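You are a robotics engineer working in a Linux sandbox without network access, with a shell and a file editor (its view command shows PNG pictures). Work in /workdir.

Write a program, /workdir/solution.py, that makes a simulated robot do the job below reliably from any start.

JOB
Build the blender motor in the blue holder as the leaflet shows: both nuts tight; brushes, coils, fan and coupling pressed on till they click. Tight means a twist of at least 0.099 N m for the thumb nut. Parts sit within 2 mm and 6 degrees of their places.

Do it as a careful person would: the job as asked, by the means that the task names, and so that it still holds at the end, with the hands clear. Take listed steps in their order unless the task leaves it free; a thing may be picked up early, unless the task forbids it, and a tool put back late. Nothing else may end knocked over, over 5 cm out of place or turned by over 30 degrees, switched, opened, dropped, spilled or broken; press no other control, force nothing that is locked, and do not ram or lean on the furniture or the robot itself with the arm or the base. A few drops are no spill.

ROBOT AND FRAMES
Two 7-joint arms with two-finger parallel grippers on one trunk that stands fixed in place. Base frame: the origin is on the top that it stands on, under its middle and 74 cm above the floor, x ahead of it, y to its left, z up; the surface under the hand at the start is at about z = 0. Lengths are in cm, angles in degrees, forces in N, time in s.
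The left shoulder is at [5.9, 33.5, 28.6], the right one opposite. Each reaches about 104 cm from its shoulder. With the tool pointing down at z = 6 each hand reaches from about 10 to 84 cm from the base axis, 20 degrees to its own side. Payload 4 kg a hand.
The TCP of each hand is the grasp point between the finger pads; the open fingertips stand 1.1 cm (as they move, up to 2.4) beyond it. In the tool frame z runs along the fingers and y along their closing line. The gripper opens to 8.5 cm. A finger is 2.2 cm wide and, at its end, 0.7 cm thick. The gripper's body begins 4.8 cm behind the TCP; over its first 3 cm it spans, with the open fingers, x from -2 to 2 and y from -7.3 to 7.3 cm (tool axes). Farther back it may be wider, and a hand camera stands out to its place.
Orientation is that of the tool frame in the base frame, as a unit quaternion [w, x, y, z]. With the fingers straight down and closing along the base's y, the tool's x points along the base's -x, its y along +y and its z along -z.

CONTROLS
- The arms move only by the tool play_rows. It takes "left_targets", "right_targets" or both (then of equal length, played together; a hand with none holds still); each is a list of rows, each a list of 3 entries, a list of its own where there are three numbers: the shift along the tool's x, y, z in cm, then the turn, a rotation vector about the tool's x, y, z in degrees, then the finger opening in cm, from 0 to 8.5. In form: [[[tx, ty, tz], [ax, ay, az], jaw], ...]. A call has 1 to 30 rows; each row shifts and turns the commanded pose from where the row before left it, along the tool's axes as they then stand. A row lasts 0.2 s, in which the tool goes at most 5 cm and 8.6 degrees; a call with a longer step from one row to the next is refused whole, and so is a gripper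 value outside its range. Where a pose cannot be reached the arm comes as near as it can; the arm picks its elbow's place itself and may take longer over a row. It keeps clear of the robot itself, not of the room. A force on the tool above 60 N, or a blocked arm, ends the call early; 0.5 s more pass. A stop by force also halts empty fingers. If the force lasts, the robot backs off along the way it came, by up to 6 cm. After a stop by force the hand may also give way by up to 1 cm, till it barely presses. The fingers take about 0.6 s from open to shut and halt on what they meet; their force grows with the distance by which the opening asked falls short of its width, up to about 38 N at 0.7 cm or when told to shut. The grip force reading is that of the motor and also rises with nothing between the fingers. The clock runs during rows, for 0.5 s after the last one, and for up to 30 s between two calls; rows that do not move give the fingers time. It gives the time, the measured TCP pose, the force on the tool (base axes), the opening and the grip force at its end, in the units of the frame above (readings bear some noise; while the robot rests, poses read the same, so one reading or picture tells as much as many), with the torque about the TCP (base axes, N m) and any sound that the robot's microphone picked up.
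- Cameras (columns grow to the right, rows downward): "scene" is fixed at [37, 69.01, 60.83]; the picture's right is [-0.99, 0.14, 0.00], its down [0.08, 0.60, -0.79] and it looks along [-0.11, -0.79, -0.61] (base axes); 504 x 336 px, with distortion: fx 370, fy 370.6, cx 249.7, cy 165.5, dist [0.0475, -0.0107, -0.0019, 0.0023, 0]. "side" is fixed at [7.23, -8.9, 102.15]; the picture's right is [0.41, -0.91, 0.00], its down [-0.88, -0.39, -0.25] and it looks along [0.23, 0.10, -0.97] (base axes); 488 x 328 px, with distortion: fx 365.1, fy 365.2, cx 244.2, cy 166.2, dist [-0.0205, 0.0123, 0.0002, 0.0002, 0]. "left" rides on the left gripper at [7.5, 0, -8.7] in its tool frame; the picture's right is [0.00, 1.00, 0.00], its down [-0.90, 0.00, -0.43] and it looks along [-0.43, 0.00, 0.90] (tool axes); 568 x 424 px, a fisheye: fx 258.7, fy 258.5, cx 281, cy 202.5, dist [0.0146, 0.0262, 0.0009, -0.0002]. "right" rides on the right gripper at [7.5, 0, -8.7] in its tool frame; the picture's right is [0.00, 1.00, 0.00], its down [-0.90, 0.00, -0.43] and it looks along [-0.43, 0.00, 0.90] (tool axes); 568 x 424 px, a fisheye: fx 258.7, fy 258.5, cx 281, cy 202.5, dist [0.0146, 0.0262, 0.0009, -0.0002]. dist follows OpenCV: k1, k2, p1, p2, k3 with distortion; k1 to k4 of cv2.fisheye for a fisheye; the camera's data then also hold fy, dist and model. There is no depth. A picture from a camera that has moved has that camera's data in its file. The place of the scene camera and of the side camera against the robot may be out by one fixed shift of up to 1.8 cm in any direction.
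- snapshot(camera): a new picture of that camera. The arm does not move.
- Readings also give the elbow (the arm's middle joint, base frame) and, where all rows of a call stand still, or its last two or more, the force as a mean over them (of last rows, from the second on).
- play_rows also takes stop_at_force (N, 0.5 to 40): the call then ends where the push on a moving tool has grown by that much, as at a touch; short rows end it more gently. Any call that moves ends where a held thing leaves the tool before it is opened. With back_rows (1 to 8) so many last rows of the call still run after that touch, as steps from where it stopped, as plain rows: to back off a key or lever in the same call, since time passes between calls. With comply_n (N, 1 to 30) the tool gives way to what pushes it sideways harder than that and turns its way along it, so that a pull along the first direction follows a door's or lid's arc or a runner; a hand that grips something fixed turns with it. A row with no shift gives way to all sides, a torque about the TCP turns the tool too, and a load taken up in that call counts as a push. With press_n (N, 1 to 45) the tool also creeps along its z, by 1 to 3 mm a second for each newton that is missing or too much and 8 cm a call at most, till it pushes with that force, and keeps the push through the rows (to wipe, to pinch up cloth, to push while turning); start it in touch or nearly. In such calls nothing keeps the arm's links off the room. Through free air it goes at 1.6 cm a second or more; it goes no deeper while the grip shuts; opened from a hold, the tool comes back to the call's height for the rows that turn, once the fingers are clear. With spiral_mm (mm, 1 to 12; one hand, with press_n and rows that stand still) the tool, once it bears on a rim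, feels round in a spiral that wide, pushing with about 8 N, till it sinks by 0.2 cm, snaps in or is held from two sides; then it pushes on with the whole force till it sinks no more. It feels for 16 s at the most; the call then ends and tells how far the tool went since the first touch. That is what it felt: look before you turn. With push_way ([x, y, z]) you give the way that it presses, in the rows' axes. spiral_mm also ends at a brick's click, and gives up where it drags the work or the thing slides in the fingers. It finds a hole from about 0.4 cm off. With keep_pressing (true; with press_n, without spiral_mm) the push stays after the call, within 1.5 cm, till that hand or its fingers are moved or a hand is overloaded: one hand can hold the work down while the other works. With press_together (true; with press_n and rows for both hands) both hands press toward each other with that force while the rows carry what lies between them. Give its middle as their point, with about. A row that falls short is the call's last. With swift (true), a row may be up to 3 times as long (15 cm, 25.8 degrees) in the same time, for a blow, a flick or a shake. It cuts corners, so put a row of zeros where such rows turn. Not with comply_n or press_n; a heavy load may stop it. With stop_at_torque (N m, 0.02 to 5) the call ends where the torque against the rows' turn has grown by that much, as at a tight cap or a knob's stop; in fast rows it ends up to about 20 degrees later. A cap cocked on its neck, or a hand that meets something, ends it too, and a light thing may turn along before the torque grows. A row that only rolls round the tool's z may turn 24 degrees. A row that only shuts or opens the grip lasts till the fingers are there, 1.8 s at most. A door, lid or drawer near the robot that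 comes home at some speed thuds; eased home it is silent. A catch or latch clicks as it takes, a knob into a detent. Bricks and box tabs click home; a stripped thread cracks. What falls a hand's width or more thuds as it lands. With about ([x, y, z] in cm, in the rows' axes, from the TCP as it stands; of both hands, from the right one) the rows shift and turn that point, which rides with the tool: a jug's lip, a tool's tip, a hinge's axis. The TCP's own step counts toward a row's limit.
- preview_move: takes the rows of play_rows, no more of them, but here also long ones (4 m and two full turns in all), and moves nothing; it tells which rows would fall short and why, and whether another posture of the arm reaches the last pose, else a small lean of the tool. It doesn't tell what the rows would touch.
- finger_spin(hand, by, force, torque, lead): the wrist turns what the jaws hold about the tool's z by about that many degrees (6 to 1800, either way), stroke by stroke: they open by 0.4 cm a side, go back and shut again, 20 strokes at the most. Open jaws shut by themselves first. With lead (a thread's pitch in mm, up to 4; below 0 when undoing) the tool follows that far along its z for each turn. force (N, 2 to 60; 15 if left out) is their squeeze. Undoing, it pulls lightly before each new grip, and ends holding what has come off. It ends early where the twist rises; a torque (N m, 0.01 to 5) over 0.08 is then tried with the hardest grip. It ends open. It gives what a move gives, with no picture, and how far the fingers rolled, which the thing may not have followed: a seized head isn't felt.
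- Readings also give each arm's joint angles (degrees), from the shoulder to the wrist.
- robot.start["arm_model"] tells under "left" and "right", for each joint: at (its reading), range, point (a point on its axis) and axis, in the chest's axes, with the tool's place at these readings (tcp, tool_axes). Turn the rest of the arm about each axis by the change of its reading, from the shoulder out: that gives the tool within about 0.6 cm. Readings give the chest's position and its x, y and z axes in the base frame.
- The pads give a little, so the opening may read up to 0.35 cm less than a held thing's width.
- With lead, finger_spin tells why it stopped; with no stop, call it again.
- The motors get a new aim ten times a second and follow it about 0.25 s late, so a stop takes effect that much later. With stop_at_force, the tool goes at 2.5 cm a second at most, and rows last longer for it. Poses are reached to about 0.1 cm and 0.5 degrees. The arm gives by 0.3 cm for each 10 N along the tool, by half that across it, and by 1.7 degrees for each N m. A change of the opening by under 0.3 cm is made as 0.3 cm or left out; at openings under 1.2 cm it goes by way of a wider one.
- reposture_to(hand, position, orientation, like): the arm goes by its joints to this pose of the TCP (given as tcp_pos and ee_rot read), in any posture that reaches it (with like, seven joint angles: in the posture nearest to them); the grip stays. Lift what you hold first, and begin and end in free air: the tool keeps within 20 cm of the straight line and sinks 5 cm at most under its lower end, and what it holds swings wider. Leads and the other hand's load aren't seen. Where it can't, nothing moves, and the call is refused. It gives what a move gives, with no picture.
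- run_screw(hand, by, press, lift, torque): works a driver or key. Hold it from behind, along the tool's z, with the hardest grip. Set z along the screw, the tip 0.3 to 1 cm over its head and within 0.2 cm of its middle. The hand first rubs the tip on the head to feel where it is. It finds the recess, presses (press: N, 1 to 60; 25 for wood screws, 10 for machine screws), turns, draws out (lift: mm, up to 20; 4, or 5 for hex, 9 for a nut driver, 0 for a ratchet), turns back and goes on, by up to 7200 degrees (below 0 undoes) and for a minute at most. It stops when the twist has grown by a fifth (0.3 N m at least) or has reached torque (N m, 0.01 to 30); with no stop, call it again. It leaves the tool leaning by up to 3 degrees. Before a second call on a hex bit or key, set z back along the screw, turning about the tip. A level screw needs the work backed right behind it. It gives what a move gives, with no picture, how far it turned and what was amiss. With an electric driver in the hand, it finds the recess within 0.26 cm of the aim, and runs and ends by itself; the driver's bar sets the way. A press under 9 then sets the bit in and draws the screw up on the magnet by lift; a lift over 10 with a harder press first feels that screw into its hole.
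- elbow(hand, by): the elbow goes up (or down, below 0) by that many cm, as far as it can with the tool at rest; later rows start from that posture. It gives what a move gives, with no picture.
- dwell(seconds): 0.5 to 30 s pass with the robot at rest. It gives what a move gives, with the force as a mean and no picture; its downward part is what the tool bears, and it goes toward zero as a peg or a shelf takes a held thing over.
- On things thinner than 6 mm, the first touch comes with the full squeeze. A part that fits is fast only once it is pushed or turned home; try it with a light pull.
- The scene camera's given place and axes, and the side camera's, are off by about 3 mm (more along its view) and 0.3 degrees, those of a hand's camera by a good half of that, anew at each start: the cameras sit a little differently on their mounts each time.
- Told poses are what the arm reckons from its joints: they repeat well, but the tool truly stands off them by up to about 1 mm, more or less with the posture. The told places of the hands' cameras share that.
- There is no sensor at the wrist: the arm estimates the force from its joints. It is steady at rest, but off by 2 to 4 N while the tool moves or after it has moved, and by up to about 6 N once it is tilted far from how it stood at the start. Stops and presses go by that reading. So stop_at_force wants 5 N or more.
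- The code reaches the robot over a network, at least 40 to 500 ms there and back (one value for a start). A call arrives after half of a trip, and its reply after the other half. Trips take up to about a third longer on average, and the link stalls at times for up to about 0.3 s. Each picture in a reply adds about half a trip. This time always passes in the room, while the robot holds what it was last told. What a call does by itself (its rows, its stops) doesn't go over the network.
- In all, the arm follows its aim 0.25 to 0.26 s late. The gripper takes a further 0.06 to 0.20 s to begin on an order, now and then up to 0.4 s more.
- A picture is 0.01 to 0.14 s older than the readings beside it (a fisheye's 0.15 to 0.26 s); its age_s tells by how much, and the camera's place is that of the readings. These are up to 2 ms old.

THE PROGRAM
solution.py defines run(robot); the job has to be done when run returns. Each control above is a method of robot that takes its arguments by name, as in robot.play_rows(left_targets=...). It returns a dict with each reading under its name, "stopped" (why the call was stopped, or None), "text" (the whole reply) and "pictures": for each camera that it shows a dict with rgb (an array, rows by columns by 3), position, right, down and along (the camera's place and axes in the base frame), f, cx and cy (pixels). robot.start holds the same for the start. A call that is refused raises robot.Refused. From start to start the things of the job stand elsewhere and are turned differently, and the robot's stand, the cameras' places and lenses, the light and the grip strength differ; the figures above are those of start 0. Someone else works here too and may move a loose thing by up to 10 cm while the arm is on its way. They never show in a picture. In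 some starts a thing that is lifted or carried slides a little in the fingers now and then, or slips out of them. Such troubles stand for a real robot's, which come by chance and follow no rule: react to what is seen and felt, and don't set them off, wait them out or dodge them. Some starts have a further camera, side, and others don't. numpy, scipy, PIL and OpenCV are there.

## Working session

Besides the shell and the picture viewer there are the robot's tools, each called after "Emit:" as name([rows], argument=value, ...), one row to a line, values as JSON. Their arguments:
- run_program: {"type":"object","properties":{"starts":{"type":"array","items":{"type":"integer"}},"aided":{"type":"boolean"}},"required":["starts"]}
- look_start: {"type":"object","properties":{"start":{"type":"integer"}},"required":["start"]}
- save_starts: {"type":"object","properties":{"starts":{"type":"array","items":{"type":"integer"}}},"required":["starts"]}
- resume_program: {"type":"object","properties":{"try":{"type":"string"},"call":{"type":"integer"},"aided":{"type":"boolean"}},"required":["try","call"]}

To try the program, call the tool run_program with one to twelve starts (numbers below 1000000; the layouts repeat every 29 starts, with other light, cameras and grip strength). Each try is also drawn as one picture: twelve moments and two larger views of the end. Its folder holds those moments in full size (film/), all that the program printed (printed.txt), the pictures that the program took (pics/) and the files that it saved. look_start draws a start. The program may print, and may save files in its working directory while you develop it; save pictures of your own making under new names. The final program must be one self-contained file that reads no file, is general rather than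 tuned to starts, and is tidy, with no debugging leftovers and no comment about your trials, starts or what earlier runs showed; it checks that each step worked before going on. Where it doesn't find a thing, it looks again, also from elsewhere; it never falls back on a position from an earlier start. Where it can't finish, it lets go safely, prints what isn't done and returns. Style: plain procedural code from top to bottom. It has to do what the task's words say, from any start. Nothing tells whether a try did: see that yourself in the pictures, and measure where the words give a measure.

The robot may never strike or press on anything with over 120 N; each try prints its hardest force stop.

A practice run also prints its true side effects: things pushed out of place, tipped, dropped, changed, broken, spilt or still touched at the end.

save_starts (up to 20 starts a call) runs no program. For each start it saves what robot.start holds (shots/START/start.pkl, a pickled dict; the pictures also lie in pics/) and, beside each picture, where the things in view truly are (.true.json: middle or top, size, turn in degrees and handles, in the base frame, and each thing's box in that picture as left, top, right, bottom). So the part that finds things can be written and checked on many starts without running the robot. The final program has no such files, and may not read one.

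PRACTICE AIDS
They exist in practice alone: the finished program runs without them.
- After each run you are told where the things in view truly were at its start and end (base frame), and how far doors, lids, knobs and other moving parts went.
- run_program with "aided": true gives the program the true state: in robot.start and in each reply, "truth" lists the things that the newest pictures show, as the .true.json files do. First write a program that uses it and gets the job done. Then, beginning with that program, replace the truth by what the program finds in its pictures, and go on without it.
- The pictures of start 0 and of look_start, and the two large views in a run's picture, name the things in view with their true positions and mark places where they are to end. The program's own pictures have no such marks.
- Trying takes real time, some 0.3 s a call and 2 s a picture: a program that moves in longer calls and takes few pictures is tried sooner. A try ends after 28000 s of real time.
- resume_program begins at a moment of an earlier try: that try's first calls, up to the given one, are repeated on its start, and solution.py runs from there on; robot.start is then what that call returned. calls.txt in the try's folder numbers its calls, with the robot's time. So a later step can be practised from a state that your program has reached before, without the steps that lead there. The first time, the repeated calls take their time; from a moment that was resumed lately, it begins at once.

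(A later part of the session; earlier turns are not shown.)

Emit:
run_program(starts=[404,407,409,412,414,417,419,422,424,427,429,432])

```text
start 404: the program ran to its end; ended at 2387 s after 1269 calls; force stops 0; side effects: none; picture: runs/051_start404/film.png
truly, at the start (base frame, cm): wound stator middle [79.5, 3.5, 2.5], turned 180.0 degrees; wound rotor middle [50.8, -9.8, 6.7], turned 176.0 degrees; brush plate middle [69.5, 3.5, 1.3], turned 180.0 degrees; bridge bracket middle [79.5, -6.0, 1.6], turned 180.0 degrees; shaft bearing middle [29.6, 5.6, 0.8], turned -175.0 degrees; long spacer middle [23.1, 4.9, 1.4], turned -175.0 degrees; short spacer middle [16.6, 4.3, 0.9], turned -175.0 degrees; shaft bearing middle [30.1, -0.6, 0.8], turned -175.0 degrees; long spacer middle [23.7, -1.2, 1.4], turned -175.0 degrees; short spacer middle [17.2, -1.8, 0.9], turned -175.0 degrees; thumb nut middle [30.7, -6.8, 1.1], turned -175.0 degrees; carbon brush middle [88.0, -2.7, 0.6], turned -112.0 degrees; choke coil middle [72.2, 8.1, 1.0], turned 55.0 degrees; thumb nut middle [24.3, -7.4, 1.1], turned -175.0 degrees; carbon brush middle [86.1, -14.5, 0.6], turned -31.0 degrees; choke coil middle [22.9, -16.3, 0.6], turned 166.0 degrees
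truly, at the end (base frame, cm): wound stator middle [50.1, 5.0, 4.4], turned 0.0 degrees; wound rotor middle [50.1, 5.0, 6.8], turned -163.0 degrees; brush plate middle [50.1, 5.0, 6.9], turned -180.0 degrees; bridge bracket middle [50.1, 5.0, 8.2], turned 180.0 degrees; shaft bearing middle [50.1, 5.0, 1.5], turned 134.0 degrees; long spacer middle [47.8, 5.0, 2.1], turned 143.0 degrees; shaft bearing middle [50.1, 5.0, 9.4], turned -126.0 degrees; long spacer middle [52.3, 5.0, 2.1], turned -126.0 degrees; thumb nut middle [47.8, 5.0, 9.7], turned -176.0 degrees; carbon brush middle [50.1, 3.1, 7.4], turned 0.0 degrees; choke coil middle [50.1, 2.8, 9.5], turned 179.0 degrees; thumb nut middle [52.3, 5.0, 9.7], turned -176.0 degrees; carbon brush middle [50.1, 6.8, 7.4], turned 0.0 degrees; choke coil middle [50.1, 7.1, 9.5], turned 101.0 degrees; cooling fan middle [50.1, 5.0, 11.4], turned -180.0 degrees; star coupling middle [50.1, 5.0, 12.9], turned -121.0 degrees
The motor is built.

start 407: the program ran to its end; ended at 2593 s after 1230 calls; force stops 0; side effects: none; picture: runs/051_start407/film.png
truly, at the start (base frame, cm): wound stator middle [85.0, 11.4, 2.5], turned 162.0 degrees; wound rotor middle [51.2, -9.5, 6.7], turned 177.0 degrees; brush plate middle [75.5, 14.5, 1.3], turned 162.0 degrees; bridge bracket middle [82.1, 2.3, 1.6], turned 162.0 degrees; shaft bearing middle [25.6, 13.8, 0.8], turned -157.0 degrees; long spacer middle [19.7, 11.2, 1.4], turned -157.0 degrees; short spacer middle [13.7, 8.6, 0.9], turned -157.0 degrees; shaft bearing middle [28.1, 8.1, 0.8], turned -157.0 degrees; long spacer middle [22.2, 5.5, 1.4], turned -157.0 degrees; short spacer middle [16.2, 2.9, 0.9], turned -157.0 degrees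; thumb nut middle [30.6, 2.4, 1.1], turned -157.0 degrees; carbon brush middle [46.2, -15.3, 0.6], turned -144.0 degrees; choke coil middle [74.8, -7.9, 0.6], turned 101.0 degrees; thumb nut middle [24.6, -0.2, 1.1], turned -157.0 degrees; carbon brush middle [40.3, -4.1, 0.6], turned -163.0 degrees; choke coil middle [60.7, 1.6, 0.6], turned -99.0 degrees
truly, at the end (base frame, cm): wound stator middle [50.0, 5.0, 4.4], turned 0.0 degrees; wound rotor middle [50.1, 5.0, 6.8], turned -167.0 degrees; brush plate middle [50.0, 5.0, 6.9], turned 180.0 degrees; bridge bracket middle [50.0, 5.0, 8.2], turned 0.0 degrees; shaft bearing middle [50.1, 5.0, 9.4], turned 180.0 degrees; long spacer middle [47.8, 5.0, 2.1], turned 167.0 degrees; short spacer middle [47.8, 5.0, 6.2], turned -150.0 degrees; shaft bearing middle [50.1, 5.0, 1.5], turned 150.0 degrees; long spacer middle [52.3, 5.0, 2.1], turned 169.0 degrees; short spacer middle [52.3, 5.0, 6.2], turned -180.0 degrees; thumb nut middle [52.3, 4.9, 9.7], turned 97.0 degrees; carbon brush middle [50.0, 3.1, 7.4], turned 1.0 degrees; choke coil middle [50.0, 2.8, 9.5], turned 135.0 degrees; thumb nut middle [47.8, 5.0, 9.7], turned -162.0 degrees; carbon brush middle [50.0, 6.8, 7.4], turned 0.0 degrees; choke coil middle [50.0, 7.1, 9.5], turned 7.0 degrees
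Trying again, because something near the stator has moved.
Trying again, because the brush is not where it was.
The motor is built.

start 409: the program ran to its end; ended at 2496 s after 1225 calls; force stops 0; side effects: none; picture: runs/051_start409/film.png
truly, at the start (base frame, cm): wound stator middle [18.6, -21.3, 2.5], turned 12.0 degrees; wound rotor middle [46.0, 2.7, 6.7], turned -3.0 degrees; brush plate middle [28.4, -19.3, 1.3], turned 12.0 degrees; bridge bracket middle [16.7, -12.0, 1.6], turned 12.0 degrees; shaft bearing middle [63.3, -13.4, 0.8], turned -2.0 degrees; long spacer middle [69.8, -13.6, 1.4], turned -2.0 degrees; short spacer middle [76.3, -13.7, 0.9], turned -2.0 degrees; shaft bearing middle [63.5, -7.2, 0.8], turned -2.0 degrees; long spacer middle [70.0, -7.4, 1.4], turned -2.0 degrees; short spacer middle [76.5, -7.5, 0.9], turned -2.0 degrees; thumb nut middle [63.7, -1.0, 1.1], turned -2.0 degrees; carbon brush middle [48.9, -22.8, 0.6], turned 102.0 degrees; choke coil middle [91.0, -7.7, 0.6], turned -54.0 degrees; thumb nut middle [70.2, -1.2, 1.1], turned -2.0 degrees; carbon brush middle [54.1, -5.4, 0.6], turned 27.0 degrees; choke coil middle [36.8, 8.7, 0.6], turned 62.0 degrees
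truly, at the end (base frame, cm): wound stator middle [45.1, -9.9, 4.4], turned 179.0 degrees; wound rotor middle [45.0, -10.0, 6.8], turned -2.0 degrees; brush plate middle [45.0, -9.9, 6.9], turned 179.0 degrees; bridge bracket middle [45.0, -9.9, 8.2], turned 179.0 degrees; shaft bearing middle [45.0, -10.0, 1.5], turned -16.0 degrees; long spacer middle [47.3, -10.0, 2.1], turned 20.0 degrees; short spacer middle [47.3, -10.0, 6.2], turned 59.0 degrees; shaft bearing middle [45.0, -10.0, 9.4], turned -1.0 degrees; long spacer middle [42.8, -9.9, 2.1], turned 6.0 degrees; short spacer middle [42.8, -9.9, 6.2], turned 58.0 degrees; thumb nut middle [47.3, -10.0, 9.7], turned -71.0 degrees; carbon brush middle [45.0, -8.1, 7.4], turned -1.0 degrees; choke coil middle [45.0, -12.1, 9.5], turned -120.0 degrees; thumb nut middle [42.8, -9.9, 9.7], turned -172.0 degrees; carbon brush middle [45.0, -11.8, 7.4], turned 179.0 degrees; choke coil middle [45.0, -7.8, 9.5], turned 60.0 degrees
Trying again, because the nut is not where it was.
The motor is built.

start 412: the program ran to its end; ended at 2360 s after 1145 calls; force stops 0; side effects: none; picture: runs/051_start412/film.png
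truly, at the start (base frame, cm): wound stator middle [87.3, 17.9, 2.5], turned 162.0 degrees; wound rotor middle [54.1, -0.4, 6.7], turned -180.0 degrees; brush plate middle [77.8, 21.0, 1.3], turned 162.0 degrees; bridge bracket middle [84.4, 8.8, 1.6], turned 162.0 degrees; shaft bearing middle [31.3, 20.3, 0.8], turned -177.0 degrees; long spacer middle [24.8, 20.0, 1.4], turned -177.0 degrees; short spacer middle [18.3, 19.6, 0.9], turned -177.0 degrees; shaft bearing middle [31.7, 14.1, 0.8], turned -177.0 degrees; long spacer middle [25.2, 13.8, 1.4], turned -177.0 degrees; short spacer middle [18.7, 13.4, 0.9], turned -177.0 degrees; thumb nut middle [32.0, 7.9, 1.1], turned -177.0 degrees; carbon brush middle [44.3, 23.8, 0.6], turned 162.0 degrees; choke coil middle [66.9, -10.8, 0.6], turned 41.0 degrees; thumb nut middle [25.5, 7.6, 1.1], turned -177.0 degrees; carbon brush middle [42.8, 18.6, 0.6], turned 90.0 degrees; choke coil middle [77.9, 14.3, 1.0], turned 134.0 degrees
truly, at the end (base frame, cm): wound stator middle [55.1, 10.0, 4.4], turned 180.0 degrees; wound rotor middle [55.1, 10.0, 6.8], turned -161.0 degrees; brush plate middle [55.0, 10.0, 6.9], turned 180.0 degrees; bridge bracket middle [55.1, 10.0, 8.2], turned 180.0 degrees; shaft bearing middle [55.0, 10.0, 9.4], turned 151.0 degrees; long spacer middle [57.3, 10.0, 2.1], turned 140.0 degrees; short spacer middle [57.3, 10.0, 6.2], turned -163.0 degrees; carbon brush middle [55.0, 11.8, 7.4], turned 0.0 degrees; choke coil middle [55.0, 7.8, 9.5], turned -30.0 degrees; thumb nut middle [57.3, 10.0, 9.7], turned 61.0 degrees; carbon brush middle [55.0, 8.1, 7.4], turned 0.0 degrees; choke coil middle [55.1, 12.1, 9.5], turned 28.0 degrees; cooling fan middle [55.1, 10.0, 11.4],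 turned 150.0 degrees; star coupling middle [55.1, 10.0, 12.9], turned 150.0 degrees
The motor is built.

start 414: the program ran to its end; ended at 2405 s after 1248 calls; force stops 0; side effects: none; picture: runs/051_start414/film.png
truly, at the start (base frame, cm): wound stator middle [80.5, 17.8, 2.5], turned 174.0 degrees; wound rotor middle [51.1, -0.9, 6.7], turned -179.0 degrees; brush plate middle [70.6, 18.8, 1.3], turned 174.0 degrees; bridge bracket middle [79.6, 8.4, 1.6], turned 174.0 degrees; shaft bearing middle [24.8, 13.6, 0.8], turned -156.0 degrees; long spacer middle [18.9, 10.9, 1.4], turned -156.0 degrees; short spacer middle [12.9, 8.3, 0.9], turned -156.0 degrees; shaft bearing middle [27.3, 7.9, 0.8], turned -156.0 degrees; long spacer middle [21.4, 5.3, 1.4], turned -156.0 degrees; short spacer middle [15.4, 2.6, 0.9], turned -156.0 degrees; thumb nut middle [29.8, 2.2, 1.1], turned -156.0 degrees; carbon brush middle [22.3, 10.2, 1.0], turned -160.0 degrees; choke coil middle [73.8, 15.3, 1.0], turned -114.0 degrees; thumb nut middle [23.9, -0.4, 1.1], turned -156.0 degrees; carbon brush middle [41.1, 15.0, 0.6], turned 125.0 degrees; choke coil middle [17.0, -6.8, 1.0], turned -9.0 degrees
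truly, at the end (base frame, cm): wound stator middle [50.0, 10.0, 4.4], turned 180.0 degrees; wound rotor middle [50.0, 10.0, 6.8], turned -166.0 degrees; brush plate middle [50.0, 10.0, 6.9], turned 180.0 degrees; bridge bracket middle [50.0, 10.0, 8.2], turned 179.0 degrees; shaft bearing middle [50.0, 10.0, 9.4], turned 179.0 degrees; long spacer middle [47.8, 10.0, 2.1], turned 170.0 degrees; shaft bearing middle [50.0, 10.0, 1.5], turned 150.0 degrees; long spacer middle [52.3, 10.0, 2.1], turned 170.0 degrees; thumb nut middle [52.3, 9.9, 9.7], turned 96.0 degrees; carbon brush middle [50.0, 8.1, 7.4], turned 0.0 degrees; choke coil middle [50.0, 12.1, 9.5], turned 30.0 degrees; thumb nut middle [47.8, 10.0, 9.7], turned -159.0 degrees; carbon brush middle [50.0, 11.8, 7.4], turned 179.0 degrees; choke coil middle [50.0, 7.8, 9.5], turned 1.0 degrees; cooling fan middle [50.0, 10.0, 11.4], turned 180.0 degrees; star coupling middle [50.0, 10.0, 12.9], turned -90.0 degrees
The motor is built.

start 417: the program ran to its end; ended at 2640 s after 1297 calls; force stops 0; side effects: none; picture: runs/051_start417/film.png
truly, at the start (base frame, cm): wound stator middle [19.0, -8.7, 2.5], turned -1.0 degrees; wound rotor middle [49.7, 7.9, 6.7], turned -2.0 degrees; brush plate middle [29.0, -8.8, 1.3], turned -1.0 degrees; bridge bracket middle [19.1, 0.8, 1.6], turned -1.0 degrees; shaft bearing middle [62.3, -13.7, 0.8], turned -16.0 degrees; long spacer middle [68.6, -15.5, 1.4], turned -16.0 degrees; short spacer middle [74.8, -17.3, 0.9], turned -16.0 degrees; shaft bearing middle [64.0, -7.7, 0.8], turned -16.0 degrees; long spacer middle [70.3, -9.5, 1.4], turned -16.0 degrees; short spacer middle [76.5, -11.3, 0.9], turned -16.0 degrees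; thumb nut middle [65.8, -1.7, 1.1], turned -16.0 degrees; carbon brush middle [28.1, 25.1, 0.6], turned 63.0 degrees; choke coil middle [26.2, 5.2, 1.4], turned -105.0 degrees; thumb nut middle [72.0, -3.5, 1.1], turned -16.0 degrees; carbon brush middle [69.8, 7.4, 0.6], turned -95.0 degrees; choke coil middle [52.3, 1.5, 0.6], turned -1.0 degrees
truly, at the end (base frame, cm): wound stator middle [50.0, -5.0, 4.4], turned -1.0 degrees; wound rotor middle [50.0, -5.0, 6.8], turned -14.0 degrees; brush plate middle [50.0, -5.0, 6.9], turned -1.0 degrees; bridge bracket middle [50.0, -5.0, 8.2], turned 179.0 degrees; shaft bearing middle [50.0, -5.0, 9.4], turned 0.0 degrees; long spacer middle [52.3, -5.0, 2.1], turned -5.0 degrees; short spacer middle [52.3, -5.0, 6.2], turned 59.0 degrees; shaft bearing middle [50.0, -4.9, 1.5], turned -30.0 degrees; long spacer middle [47.8, -5.0, 2.1], turned 0.0 degrees; short spacer middle [47.8, -5.0, 6.2], turned 30.0 degrees; thumb nut middle [47.8, -5.0, 9.7], turned -81.0 degrees; carbon brush middle [50.0, -3.2, 7.4], turned -1.0 degrees; choke coil middle [50.1, -2.9, 9.5], turned -55.0 degrees; thumb nut middle [52.3, -5.0, 9.7], turned 38.0 degrees; carbon brush middle [50.0, -6.9, 7.4], turned 0.0 degrees; choke coil middle [50.0, -7.2, 9.5], turned -45.0 degrees
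Trying again, because the coil slipped out.
The motor is built.

start 419: the program ran to its end; ended at 2231 s after 1172 calls; force stops 0; side effects: none; picture: runs/051_start419/film.png
truly, at the start (base frame, cm): wound stator middle [84.1, 9.0, 2.5], turned -179.0 degrees; wound rotor middle [53.8, 2.3, 6.7], turned 180.0 degrees; brush plate middle [74.1, 8.8, 1.3], turned -179.0 degrees; bridge bracket middle [84.4, -0.5, 1.6], turned -179.0 degrees; shaft bearing middle [37.0, 10.2, 0.8], turned 180.0 degrees; long spacer middle [30.5, 10.2, 1.4], turned -180.0 degrees; short spacer middle [24.0, 10.2, 0.9], turned -180.0 degrees; shaft bearing middle [37.0, 4.0, 0.8], turned 180.0 degrees; long spacer middle [30.5, 4.0, 1.4], turned -180.0 degrees; short spacer middle [24.0, 4.0, 0.9], turned -180.0 degrees; thumb nut middle [37.0, -2.2, 1.1], turned -180.0 degrees; carbon brush middle [62.5, 21.4, 0.6], turned 75.0 degrees; choke coil middle [28.3, -10.0, 0.6], turned -13.0 degrees; thumb nut middle [30.5, -2.2, 1.1], turned -180.0 degrees; carbon brush middle [49.2, 13.3, 1.2], turned 143.0 degrees; choke coil middle [20.3, -12.4, 0.6], turned -179.0 degrees
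truly, at the end (base frame, cm): wound stator middle [55.1, 10.0, 4.4], turned -180.0 degrees; wound rotor middle [55.0, 10.0, 6.8], turned -179.0 degrees; brush plate middle [55.0, 10.0, 6.9], turned -180.0 degrees; bridge bracket middle [55.0, 10.0, 8.2], turned -180.0 degrees; shaft bearing middle [55.1, 10.0, 1.5], turned 136.0 degrees; long spacer middle [57.3, 10.0, 2.1], turned 170.0 degrees; shaft bearing middle [55.1, 10.0, 9.4], turned -150.0 degrees; long spacer middle [52.8, 10.0, 2.1], turned 169.0 degrees; thumb nut middle [57.3, 10.0, 9.7], turned 173.0 degrees; carbon brush middle [55.1, 8.2, 7.4], turned 1.0 degrees; choke coil middle [55.0, 12.2, 9.5], turned 8.0 degrees; thumb nut middle [52.8, 10.0, 9.7], turned 177.0 degrees; carbon brush middle [55.0, 11.9, 7.4], turned -180.0 degrees; choke coil middle [55.1, 7.9, 9.5], turned 4.0 degrees; cooling fan middle [55.0, 10.0, 11.4], turned 150.0 degrees; star coupling middle [55.0, 10.0, 12.9], turned -135.0 degrees
The motor is built.

start 422: the program ran to its end; ended at 2634 s after 1305 calls; force stops 0; side effects: none; picture: runs/051_start422/film.png
truly, at the start (base frame, cm): wound stator middle [78.6, 4.6, 2.5], turned -177.0 degrees; wound rotor middle [50.1, -6.7, 6.7], turned 158.0 degrees; brush plate middle [68.6, 4.1, 1.3], turned -177.0 degrees; bridge bracket middle [79.1, -4.9, 1.6], turned -177.0 degrees; shaft bearing middle [31.1, 6.7, 0.8], turned 164.0 degrees; long spacer middle [24.9, 8.6, 1.4], turned 164.0 degrees; short spacer middle [18.6, 10.4, 0.9], turned 164.0 degrees; shaft bearing middle [29.3, 0.8, 0.8], turned 164.0 degrees; long spacer middle [23.1, 2.6, 1.4], turned 164.0 degrees; short spacer middle [16.9, 4.5, 0.9], turned 164.0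 degrees; thumb nut middle [27.6, -5.2, 1.1], turned 164.0 degrees; carbon brush middle [92.0, 7.2, 0.6], turned -7.0 degrees; choke coil middle [23.6, -3.4, 1.0], turned 149.0 degrees; thumb nut middle [21.4, -3.3, 1.1], turned 164.0 degrees; carbon brush middle [34.5, -16.4, 0.6], turned 41.0 degrees; choke coil middle [52.9, -18.7, 0.6], turned -99.0 degrees
truly, at the end (base frame, cm): wound stator middle [50.1, 5.0, 4.4], turned 179.0 degrees; wound rotor middle [50.0, 5.0, 6.8], turned 164.0 degrees; brush plate middle [50.1, 5.0, 6.9], turned 179.0 degrees; bridge bracket middle [50.1, 5.0, 8.2], turned 179.0 degrees; shaft bearing middle [50.0, 5.0, 1.5], turned 119.0 degrees; long spacer middle [52.3, 5.0, 2.1], turned 133.0 degrees; short spacer middle [52.3, 5.0, 6.2], turned 167.0 degrees; shaft bearing middle [50.1, 5.0, 9.4], turned 149.0 degrees; long spacer middle [47.8, 5.0, 2.1], turned 134.0 degrees; short spacer middle [47.8, 5.0, 6.2], turned 167.0 degrees; thumb nut middle [52.3, 5.0, 9.7], turned 177.0 degrees; carbon brush middle [50.0, 3.2, 7.4], turned 0.0 degrees; choke coil middle [50.1, 2.9, 9.5], turned 15.0 degrees; thumb nut middle [47.8, 5.0, 9.7], turned 132.0 degrees; carbon brush middle [50.1, 6.9, 7.4], turned -2.0 degrees; choke coil middle [50.1, 7.1, 9.5], turned 14.0 degrees
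Trying again, because the brush is not where it was.
The motor is built.

start 424: the program ran to its end; ended at 2464 s after 1288 calls; force stops 0; side effects: none; picture: runs/051_start424/film.png
truly, at the start (base frame, cm): wound stator middle [87.8, 15.6, 2.5], turned 162.0 degrees; wound rotor middle [53.8, -1.7, 6.7], turned -180.0 degrees; brush plate middle [78.3, 18.7, 1.3], turned 162.0 degrees; bridge bracket middle [84.8, 6.6, 1.6], turned 162.0 degrees; shaft bearing middle [31.5, 17.3, 0.8], turned -166.0 degrees; long spacer middle [25.1, 15.7, 1.4], turned -166.0 degrees; short spacer middle [18.8, 14.1, 0.9], turned -166.0 degrees; shaft bearing middle [32.9, 11.2, 0.8], turned -166.0 degrees; long spacer middle [26.6, 9.7, 1.4], turned -166.0 degrees; short spacer middle [20.3, 8.1, 0.9], turned -166.0 degrees; thumb nut middle [34.4, 5.2, 1.1], turned -166.0 degrees; carbon brush middle [41.6, -9.6, 0.6], turned -117.0 degrees; choke coil middle [34.3, -13.4, 0.6], turned 43.0 degrees; thumb nut middle [28.1, 3.7, 1.1], turned -166.0 degrees; carbon brush middle [47.8, 7.5, 0.8], turned 157.0 degrees; choke coil middle [55.6, 3.3, 0.6], turned -7.0 degrees
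truly, at the end (base frame, cm): wound stator middle [55.1, 10.0, 4.4], turned 179.0 degrees; wound rotor middle [55.1, 10.0, 6.8], turned -166.0 degrees; brush plate middle [55.1, 10.0, 6.9], turned 179.0 degrees; bridge bracket middle [55.1, 10.0, 8.2], turned 179.0 degrees; shaft bearing middle [55.1, 10.0, 9.4], turned 179.0 degrees; long spacer middle [57.3, 10.0, 2.1], turned 170.0 degrees; short spacer middle [57.3, 10.0, 6.2], turned -166.0 degrees; shaft bearing middle [55.1, 10.0, 1.5], turned 117.0 degrees; long spacer middle [52.8, 10.0, 2.1], turned -179.0 degrees; short spacer middle [52.8, 10.0, 6.2], turned -150.0 degrees; thumb nut middle [52.8, 10.0, 9.7], turned -162.0 degrees; carbon brush middle [55.0, 8.1, 7.4], turned -1.0 degrees; choke coil middle [55.1, 12.1, 9.5], turned 89.0 degrees; thumb nut middle [57.3, 10.0, 9.7], turned 84.0 degrees; carbon brush middle [55.1, 11.8, 7.4], turned -1.0 degrees; choke coil middle [55.0, 7.8, 9.5], turned 0.0 degrees
Trying again, because the bearing slipped out.
Trying again, because the fingers did not get hold of the long spacer.
Trying again, because the coil slipped out.
Trying again, because the coil slipped out.
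The motor is built.

start 427: the program ran to its end; ended at 2355 s after 1182 calls; force stops 0; side effects: none; picture: runs/051_start427/film.png
truly, at the start (base frame, cm): wound stator middle [80.1, 2.5, 2.5], turned -176.0 degrees; wound rotor middle [49.6, -10.3, 6.7], turned -162.0 degrees; brush plate middle [70.1, 1.7, 1.3], turned -176.0 degrees; bridge bracket middle [80.8, -7.0, 1.6], turned -176.0 degrees; shaft bearing middle [28.6, 0.8, 0.8], turned -175.0 degrees; long spacer middle [22.1, 0.2, 1.4], turned -175.0 degrees; short spacer middle [15.7, -0.4, 0.9], turned -175.0 degrees; shaft bearing middle [29.2, -5.4, 0.8], turned -175.0 degrees; long spacer middle [22.7, -6.0, 1.4], turned -175.0 degrees; short spacer middle [16.2, -6.6, 0.9], turned -175.0 degrees; thumb nut middle [29.7, -11.6, 1.1], turned -175.0 degrees; carbon brush middle [59.2, 1.6, 0.6], turned -114.0 degrees; choke coil middle [50.9, 17.8, 0.6], turned 80.0 degrees; thumb nut middle [23.3, -12.2, 1.1], turned -175.0 degrees; carbon brush middle [44.0, 22.6, 0.6], turned -111.0 degrees; choke coil middle [25.2, -13.1, 1.0], turned 90.0 degrees
truly, at the end (base frame, cm): wound stator middle [50.0, 5.0, 4.4], turned 0.0 degrees; wound rotor middle [50.0, 5.0, 6.8], turned -152.0 degrees; brush plate middle [50.0, 5.0, 6.9], turned 180.0 degrees; bridge bracket middle [50.0, 5.0, 8.2], turned 180.0 degrees; shaft bearing middle [50.0, 5.0, 1.5], turned 135.0 degrees; long spacer middle [52.3, 5.0, 2.1], turned 135.0 degrees; short spacer middle [52.3, 4.9, 6.2], turned -149.0 degrees; shaft bearing middle [50.0, 5.0, 9.4], turned -137.0 degrees; long spacer middle [47.8, 5.0, 2.1], turned -141.0 degrees; short spacer middle [47.8, 5.0, 6.2], turned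 -180.0 degrees; thumb nut middle [52.3, 4.9, 9.7], turned -171.0 degrees; carbon brush middle [50.0, 3.1, 7.4], turned 0.0 degrees; choke coil middle [50.0, 7.1, 9.5], turned 48.0 degrees; thumb nut middle [47.8, 5.0, 9.7], turned 153.0 degrees; carbon brush middle [50.0, 6.8, 7.4], turned 0.0 degrees; choke coil middle [50.0, 2.8, 9.5], turned -15.0 degrees
The motor is built.

start 429: the program ran to its end; ended at 2910 s after 1450 calls; force stops 0; side effects: none; picture: runs/051_start429/film.png
truly, at the start (base frame, cm): wound stator middle [20.4, 30.4, 2.5], turned -77.0 degrees; wound rotor middle [35.9, 0.2, 6.7], turned -84.0 degrees; brush plate middle [22.6, 20.6, 1.3], turned -77.0 degrees; bridge bracket middle [29.7, 32.4, 1.6], turned -77.0 degrees; shaft bearing middle [20.8, -26.1, 0.8], turned -63.0 degrees; long spacer middle [23.7, -31.9, 1.4], turned -63.0 degrees; short spacer middle [26.7, -37.7, 0.9], turned -63.0 degrees; shaft bearing middle [26.3, -23.3, 0.8], turned -63.0 degrees; long spacer middle [29.3, -29.1, 1.4], turned -63.0 degrees; short spacer middle [32.2, -34.8, 0.9], turned -63.0 degrees; thumb nut middle [31.8, -20.4, 1.1], turned -63.0 degrees; carbon brush middle [47.6, 21.1, 0.6], turned 144.0 degrees; choke coil middle [27.2, 16.8, 1.0], turned 64.0 degrees; thumb nut middle [34.8, -26.2, 1.1], turned -63.0 degrees; carbon brush middle [15.4, 7.3, 0.6], turned 39.0 degrees; choke coil middle [45.1, -6.5, 0.6], turned -169.0 degrees
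truly, at the end (base frame, cm): wound stator middle [25.0, 0.0, 4.4], turned -91.0 degrees; wound rotor middle [25.0, 0.0, 6.8], turned -57.0 degrees; brush plate middle [25.0, 0.0, 6.9], turned -91.0 degrees; bridge bracket middle [25.0, 0.0, 8.2], turned -91.0 degrees; shaft bearing middle [25.0, 0.0, 9.4], turned -62.0 degrees; long spacer middle [25.0, -2.3, 2.1], turned -67.0 degrees; shaft bearing middle [25.0, 0.0, 1.5], turned -61.0 degrees; long spacer middle [25.1, 2.2, 2.1], turned -68.0 degrees; short spacer middle [25.1, 2.2, 6.2], turned 13.0 degrees; thumb nut middle [25.1, 2.2, 9.7], turned -142.0 degrees; carbon brush middle [23.1, 0.1, 7.4], turned 89.0 degrees; choke coil middle [22.8, 0.1, 9.5], turned 120.0 degrees; thumb nut middle [25.0, -2.3, 9.7], turned -129.0 degrees; carbon brush middle [26.8, 0.0, 7.4], turned -91.0 degrees; choke coil middle [27.1, 0.0, 9.5], turned -89.0 degrees; cooling fan middle [25.0, 0.0, 11.4], turned -60.0 degrees
Trying again, because the brush is not where it was.
Trying again, because there is no way to take the coil.
The motor is built.

start 432: the program ran to its end; ended at 2897 s after 1425 calls; force stops 0; side effects: none; picture: runs/051_start432/film.png
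truly, at the start (base frame, cm): wound stator middle [25.7, 27.3, 2.5], turned -94.0 degrees; wound rotor middle [36.6, -4.6, 6.7], turned -92.0 degrees; brush plate middle [25.0, 17.4, 1.3], turned -94.0 degrees; bridge bracket middle [35.2, 26.7, 1.6], turned -94.0 degrees; shaft bearing middle [23.8, -25.5, 0.8], turned -88.0 degrees; long spacer middle [24.0, -32.0, 1.4], turned -88.0 degrees; short spacer middle [24.2, -38.5, 0.9], turned -88.0 degrees; shaft bearing middle [30.0, -25.3, 0.8], turned -88.0 degrees; long spacer middle [30.2, -31.8, 1.4], turned -88.0 degrees; short spacer middle [30.4, -38.3, 0.9], turned -88.0 degrees; thumb nut middle [36.2, -25.1, 1.1], turned -88.0 degrees; carbon brush middle [4.9, 8.0, 0.6], turned 131.0 degrees; choke coil middle [34.1, -31.7, 1.0], turned -113.0 degrees; thumb nut middle [36.4, -31.6, 1.1], turned -88.0 degrees; carbon brush middle [24.8, 19.3, 2.1], turned 121.0 degrees; choke coil middle [5.8, -14.8, 0.6], turned 81.0 degrees
truly, at the end (base frame, cm): wound stator middle [20.0, -5.0, 4.4], turned -91.0 degrees; wound rotor middle [20.0, -5.0, 6.8], turned -121.0 degrees; brush plate middle [20.0, -5.0, 6.9], turned -91.0 degrees; bridge bracket middle [20.0, -5.0, 8.2], turned -91.0 degrees; shaft bearing middle [20.0, -4.9, 1.5], turned -91.0 degrees; long spacer middle [20.1, -2.7, 2.1], turned -84.0 degrees; short spacer middle [20.0, -2.7, 6.2], turned 135.0 degrees; shaft bearing middle [20.0, -5.0, 9.4], turned -107.0 degrees; long spacer middle [20.0, -7.2, 2.1], turned -82.0 degrees; short spacer middle [20.0, -7.2, 6.2], turned 179.0 degrees; thumb nut middle [20.0, -2.7, 9.7], turned 170.0 degrees; carbon brush middle [21.8, -5.0, 7.4], turned -91.0 degrees; choke coil middle [17.8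, -5.0, 9.5], turned 178.0 degrees; thumb nut middle [20.0, -7.2, 9.7], turned 128.0 degrees; carbon brush middle [18.1, -5.0, 7.4], turned -91.0 degrees; choke coil middle [22.1, -5.0, 9.5], turned -122.0 degrees
Trying again, because the brush slipped out.
Trying again, because the coil slipped out.
Trying again, because the coil lies otherwise than it seemed.
The motor is built.
```

```bash
cd /workdir/dev && cat ends.py; PYTHONPATH=.:$PYTHONPATH python3 ends.py 051; for r in ../runs/051_*; do echo $(basename $r) clicks $(grep -o "click" $r/calls.txt | wc -l) thuds $(grep -c thud $r/calls.txt) cracks $(grep -c crack $r/calls.txt); done; head -3 ../runs/051_start404/calls.txt | cut -c1-200
```

```text
import sys,glob,cv2,numpy as np
ims=[]
for d in sorted(glob.glob('/workdir/runs/%s_start*'%sys.argv[1])):
    F=sorted(glob.glob(d+'/film/*.png')); a=cv2.imread(F[-1]).astype(np.float32); b=cv2.imread(F[0]).astype(np.float32)
    o=lambda i: i[...,2]-0.5*i[...,1]-0.7*i[...,0]-0.3*np.abs(i[...,1]-0.4*i[...,2])
    s=cv2.GaussianBlur(o(a)-np.maximum(o(b),0),(0,0),2); y,x=np.unravel_index(s.argmax(),s.shape)
    c=cv2.getRectSubPix(a,(70,100),(float(x),float(y+28))).astype(np.uint8); c=cv2.resize(c,None,fx=4,fy=4,interpolation=cv2.INTER_CUBIC)
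    cv2.putText(c,d.split('start')[-1],(4,18),0,0.6,(0,255,255),2); ims.append(c)
while len(ims)%6: ims.append(ims[0]*0)
cv2.imwrite('/tmp/v.png',np.vstack([np.hstack(ims[i:i+6]) for i in range(0,len(ims),6)]))
051_start404 clicks 0 thuds 0 cracks 0
051_start407 clicks 0 thuds 0 cracks 0
051_start409 clicks 0 thuds 0 cracks 0
051_start412 clicks 0 thuds 0 cracks 0
051_start414 clicks 0 thuds 0 cracks 0
051_start417 clicks 0 thuds 0 cracks 0
051_start419 clicks 0 thuds 0 cracks 0
051_start422 clicks 0 thuds 0 cracks 0
051_start424 clicks 0 thuds 0 cracks 0
051_start427 clicks 0 thuds 0 cracks 0
051_start429 clicks 0 thuds 0 cracks 0
051_start432 clicks 0 thuds 0 cracks 0
1 1.4 s play_rows
2 2.9 s play_rows
3 3.9 s play_rows
```

View /tmp/v.png

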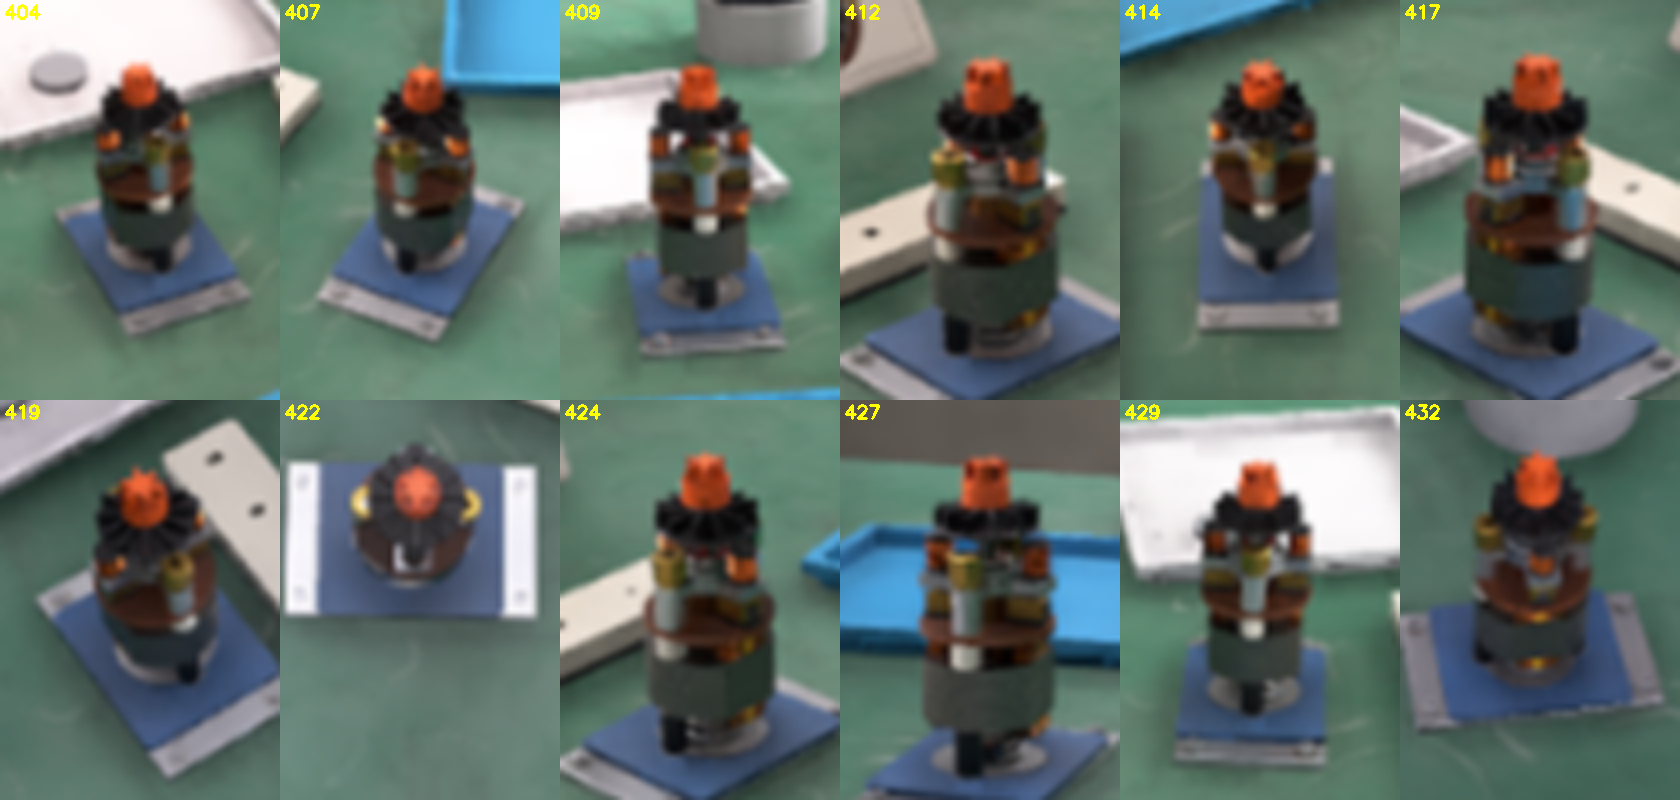

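```bash
cd /workdir && cmp solution.py /tmp/solution_051.py && echo same; grep -n "open(\|pickle\|truth\|imwrite\|\.save(\|^import\|^from" solution.py; grep -n -i "#.*\(start [0-9]\|trial\|earlier\|debug\|run [0-9]\|todo\)" solution.py; grep -n "print(" solution.py; sed -n 1,25p solution.py
```

```text
same
5:from collections import Counter
6:from contextlib import suppress
7:from functools import lru_cache
8:from itertools import product
10:import cv2
11:import numpy as np
12:from scipy.ndimage import maximum_filter, maximum_filter1d, minimum_filter
13:from scipy.spatial.transform import Rotation
1920:            print('Trying again, because %s.' % trouble)
1959:    print('Not done: ' + '; '.join(faults) if faults else 'The motor is built.')
"""Builds the blender motor in the blue holder, in the order of the leaflet.

Lengths are in cm, angles in degrees, poses are 4 x 4 matrices in the base frame.
"""
from collections import Counter
from contextlib import suppress
from functools import lru_cache
from itertools import product

import cv2
import numpy as np
from scipy.ndimage import maximum_filter, maximum_filter1d, minimum_filter
from scipy.spatial.transform import Rotation

# ---------------------------------------------------------------- poses and cameras

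X, Y, Z = np.eye(3)


def frame(position=(0, 0, 0), axes=np.eye(3)):
    pose = np.eye(4)
    pose[:3, :3], pose[:3, 3] = axes, position
    return pose
```

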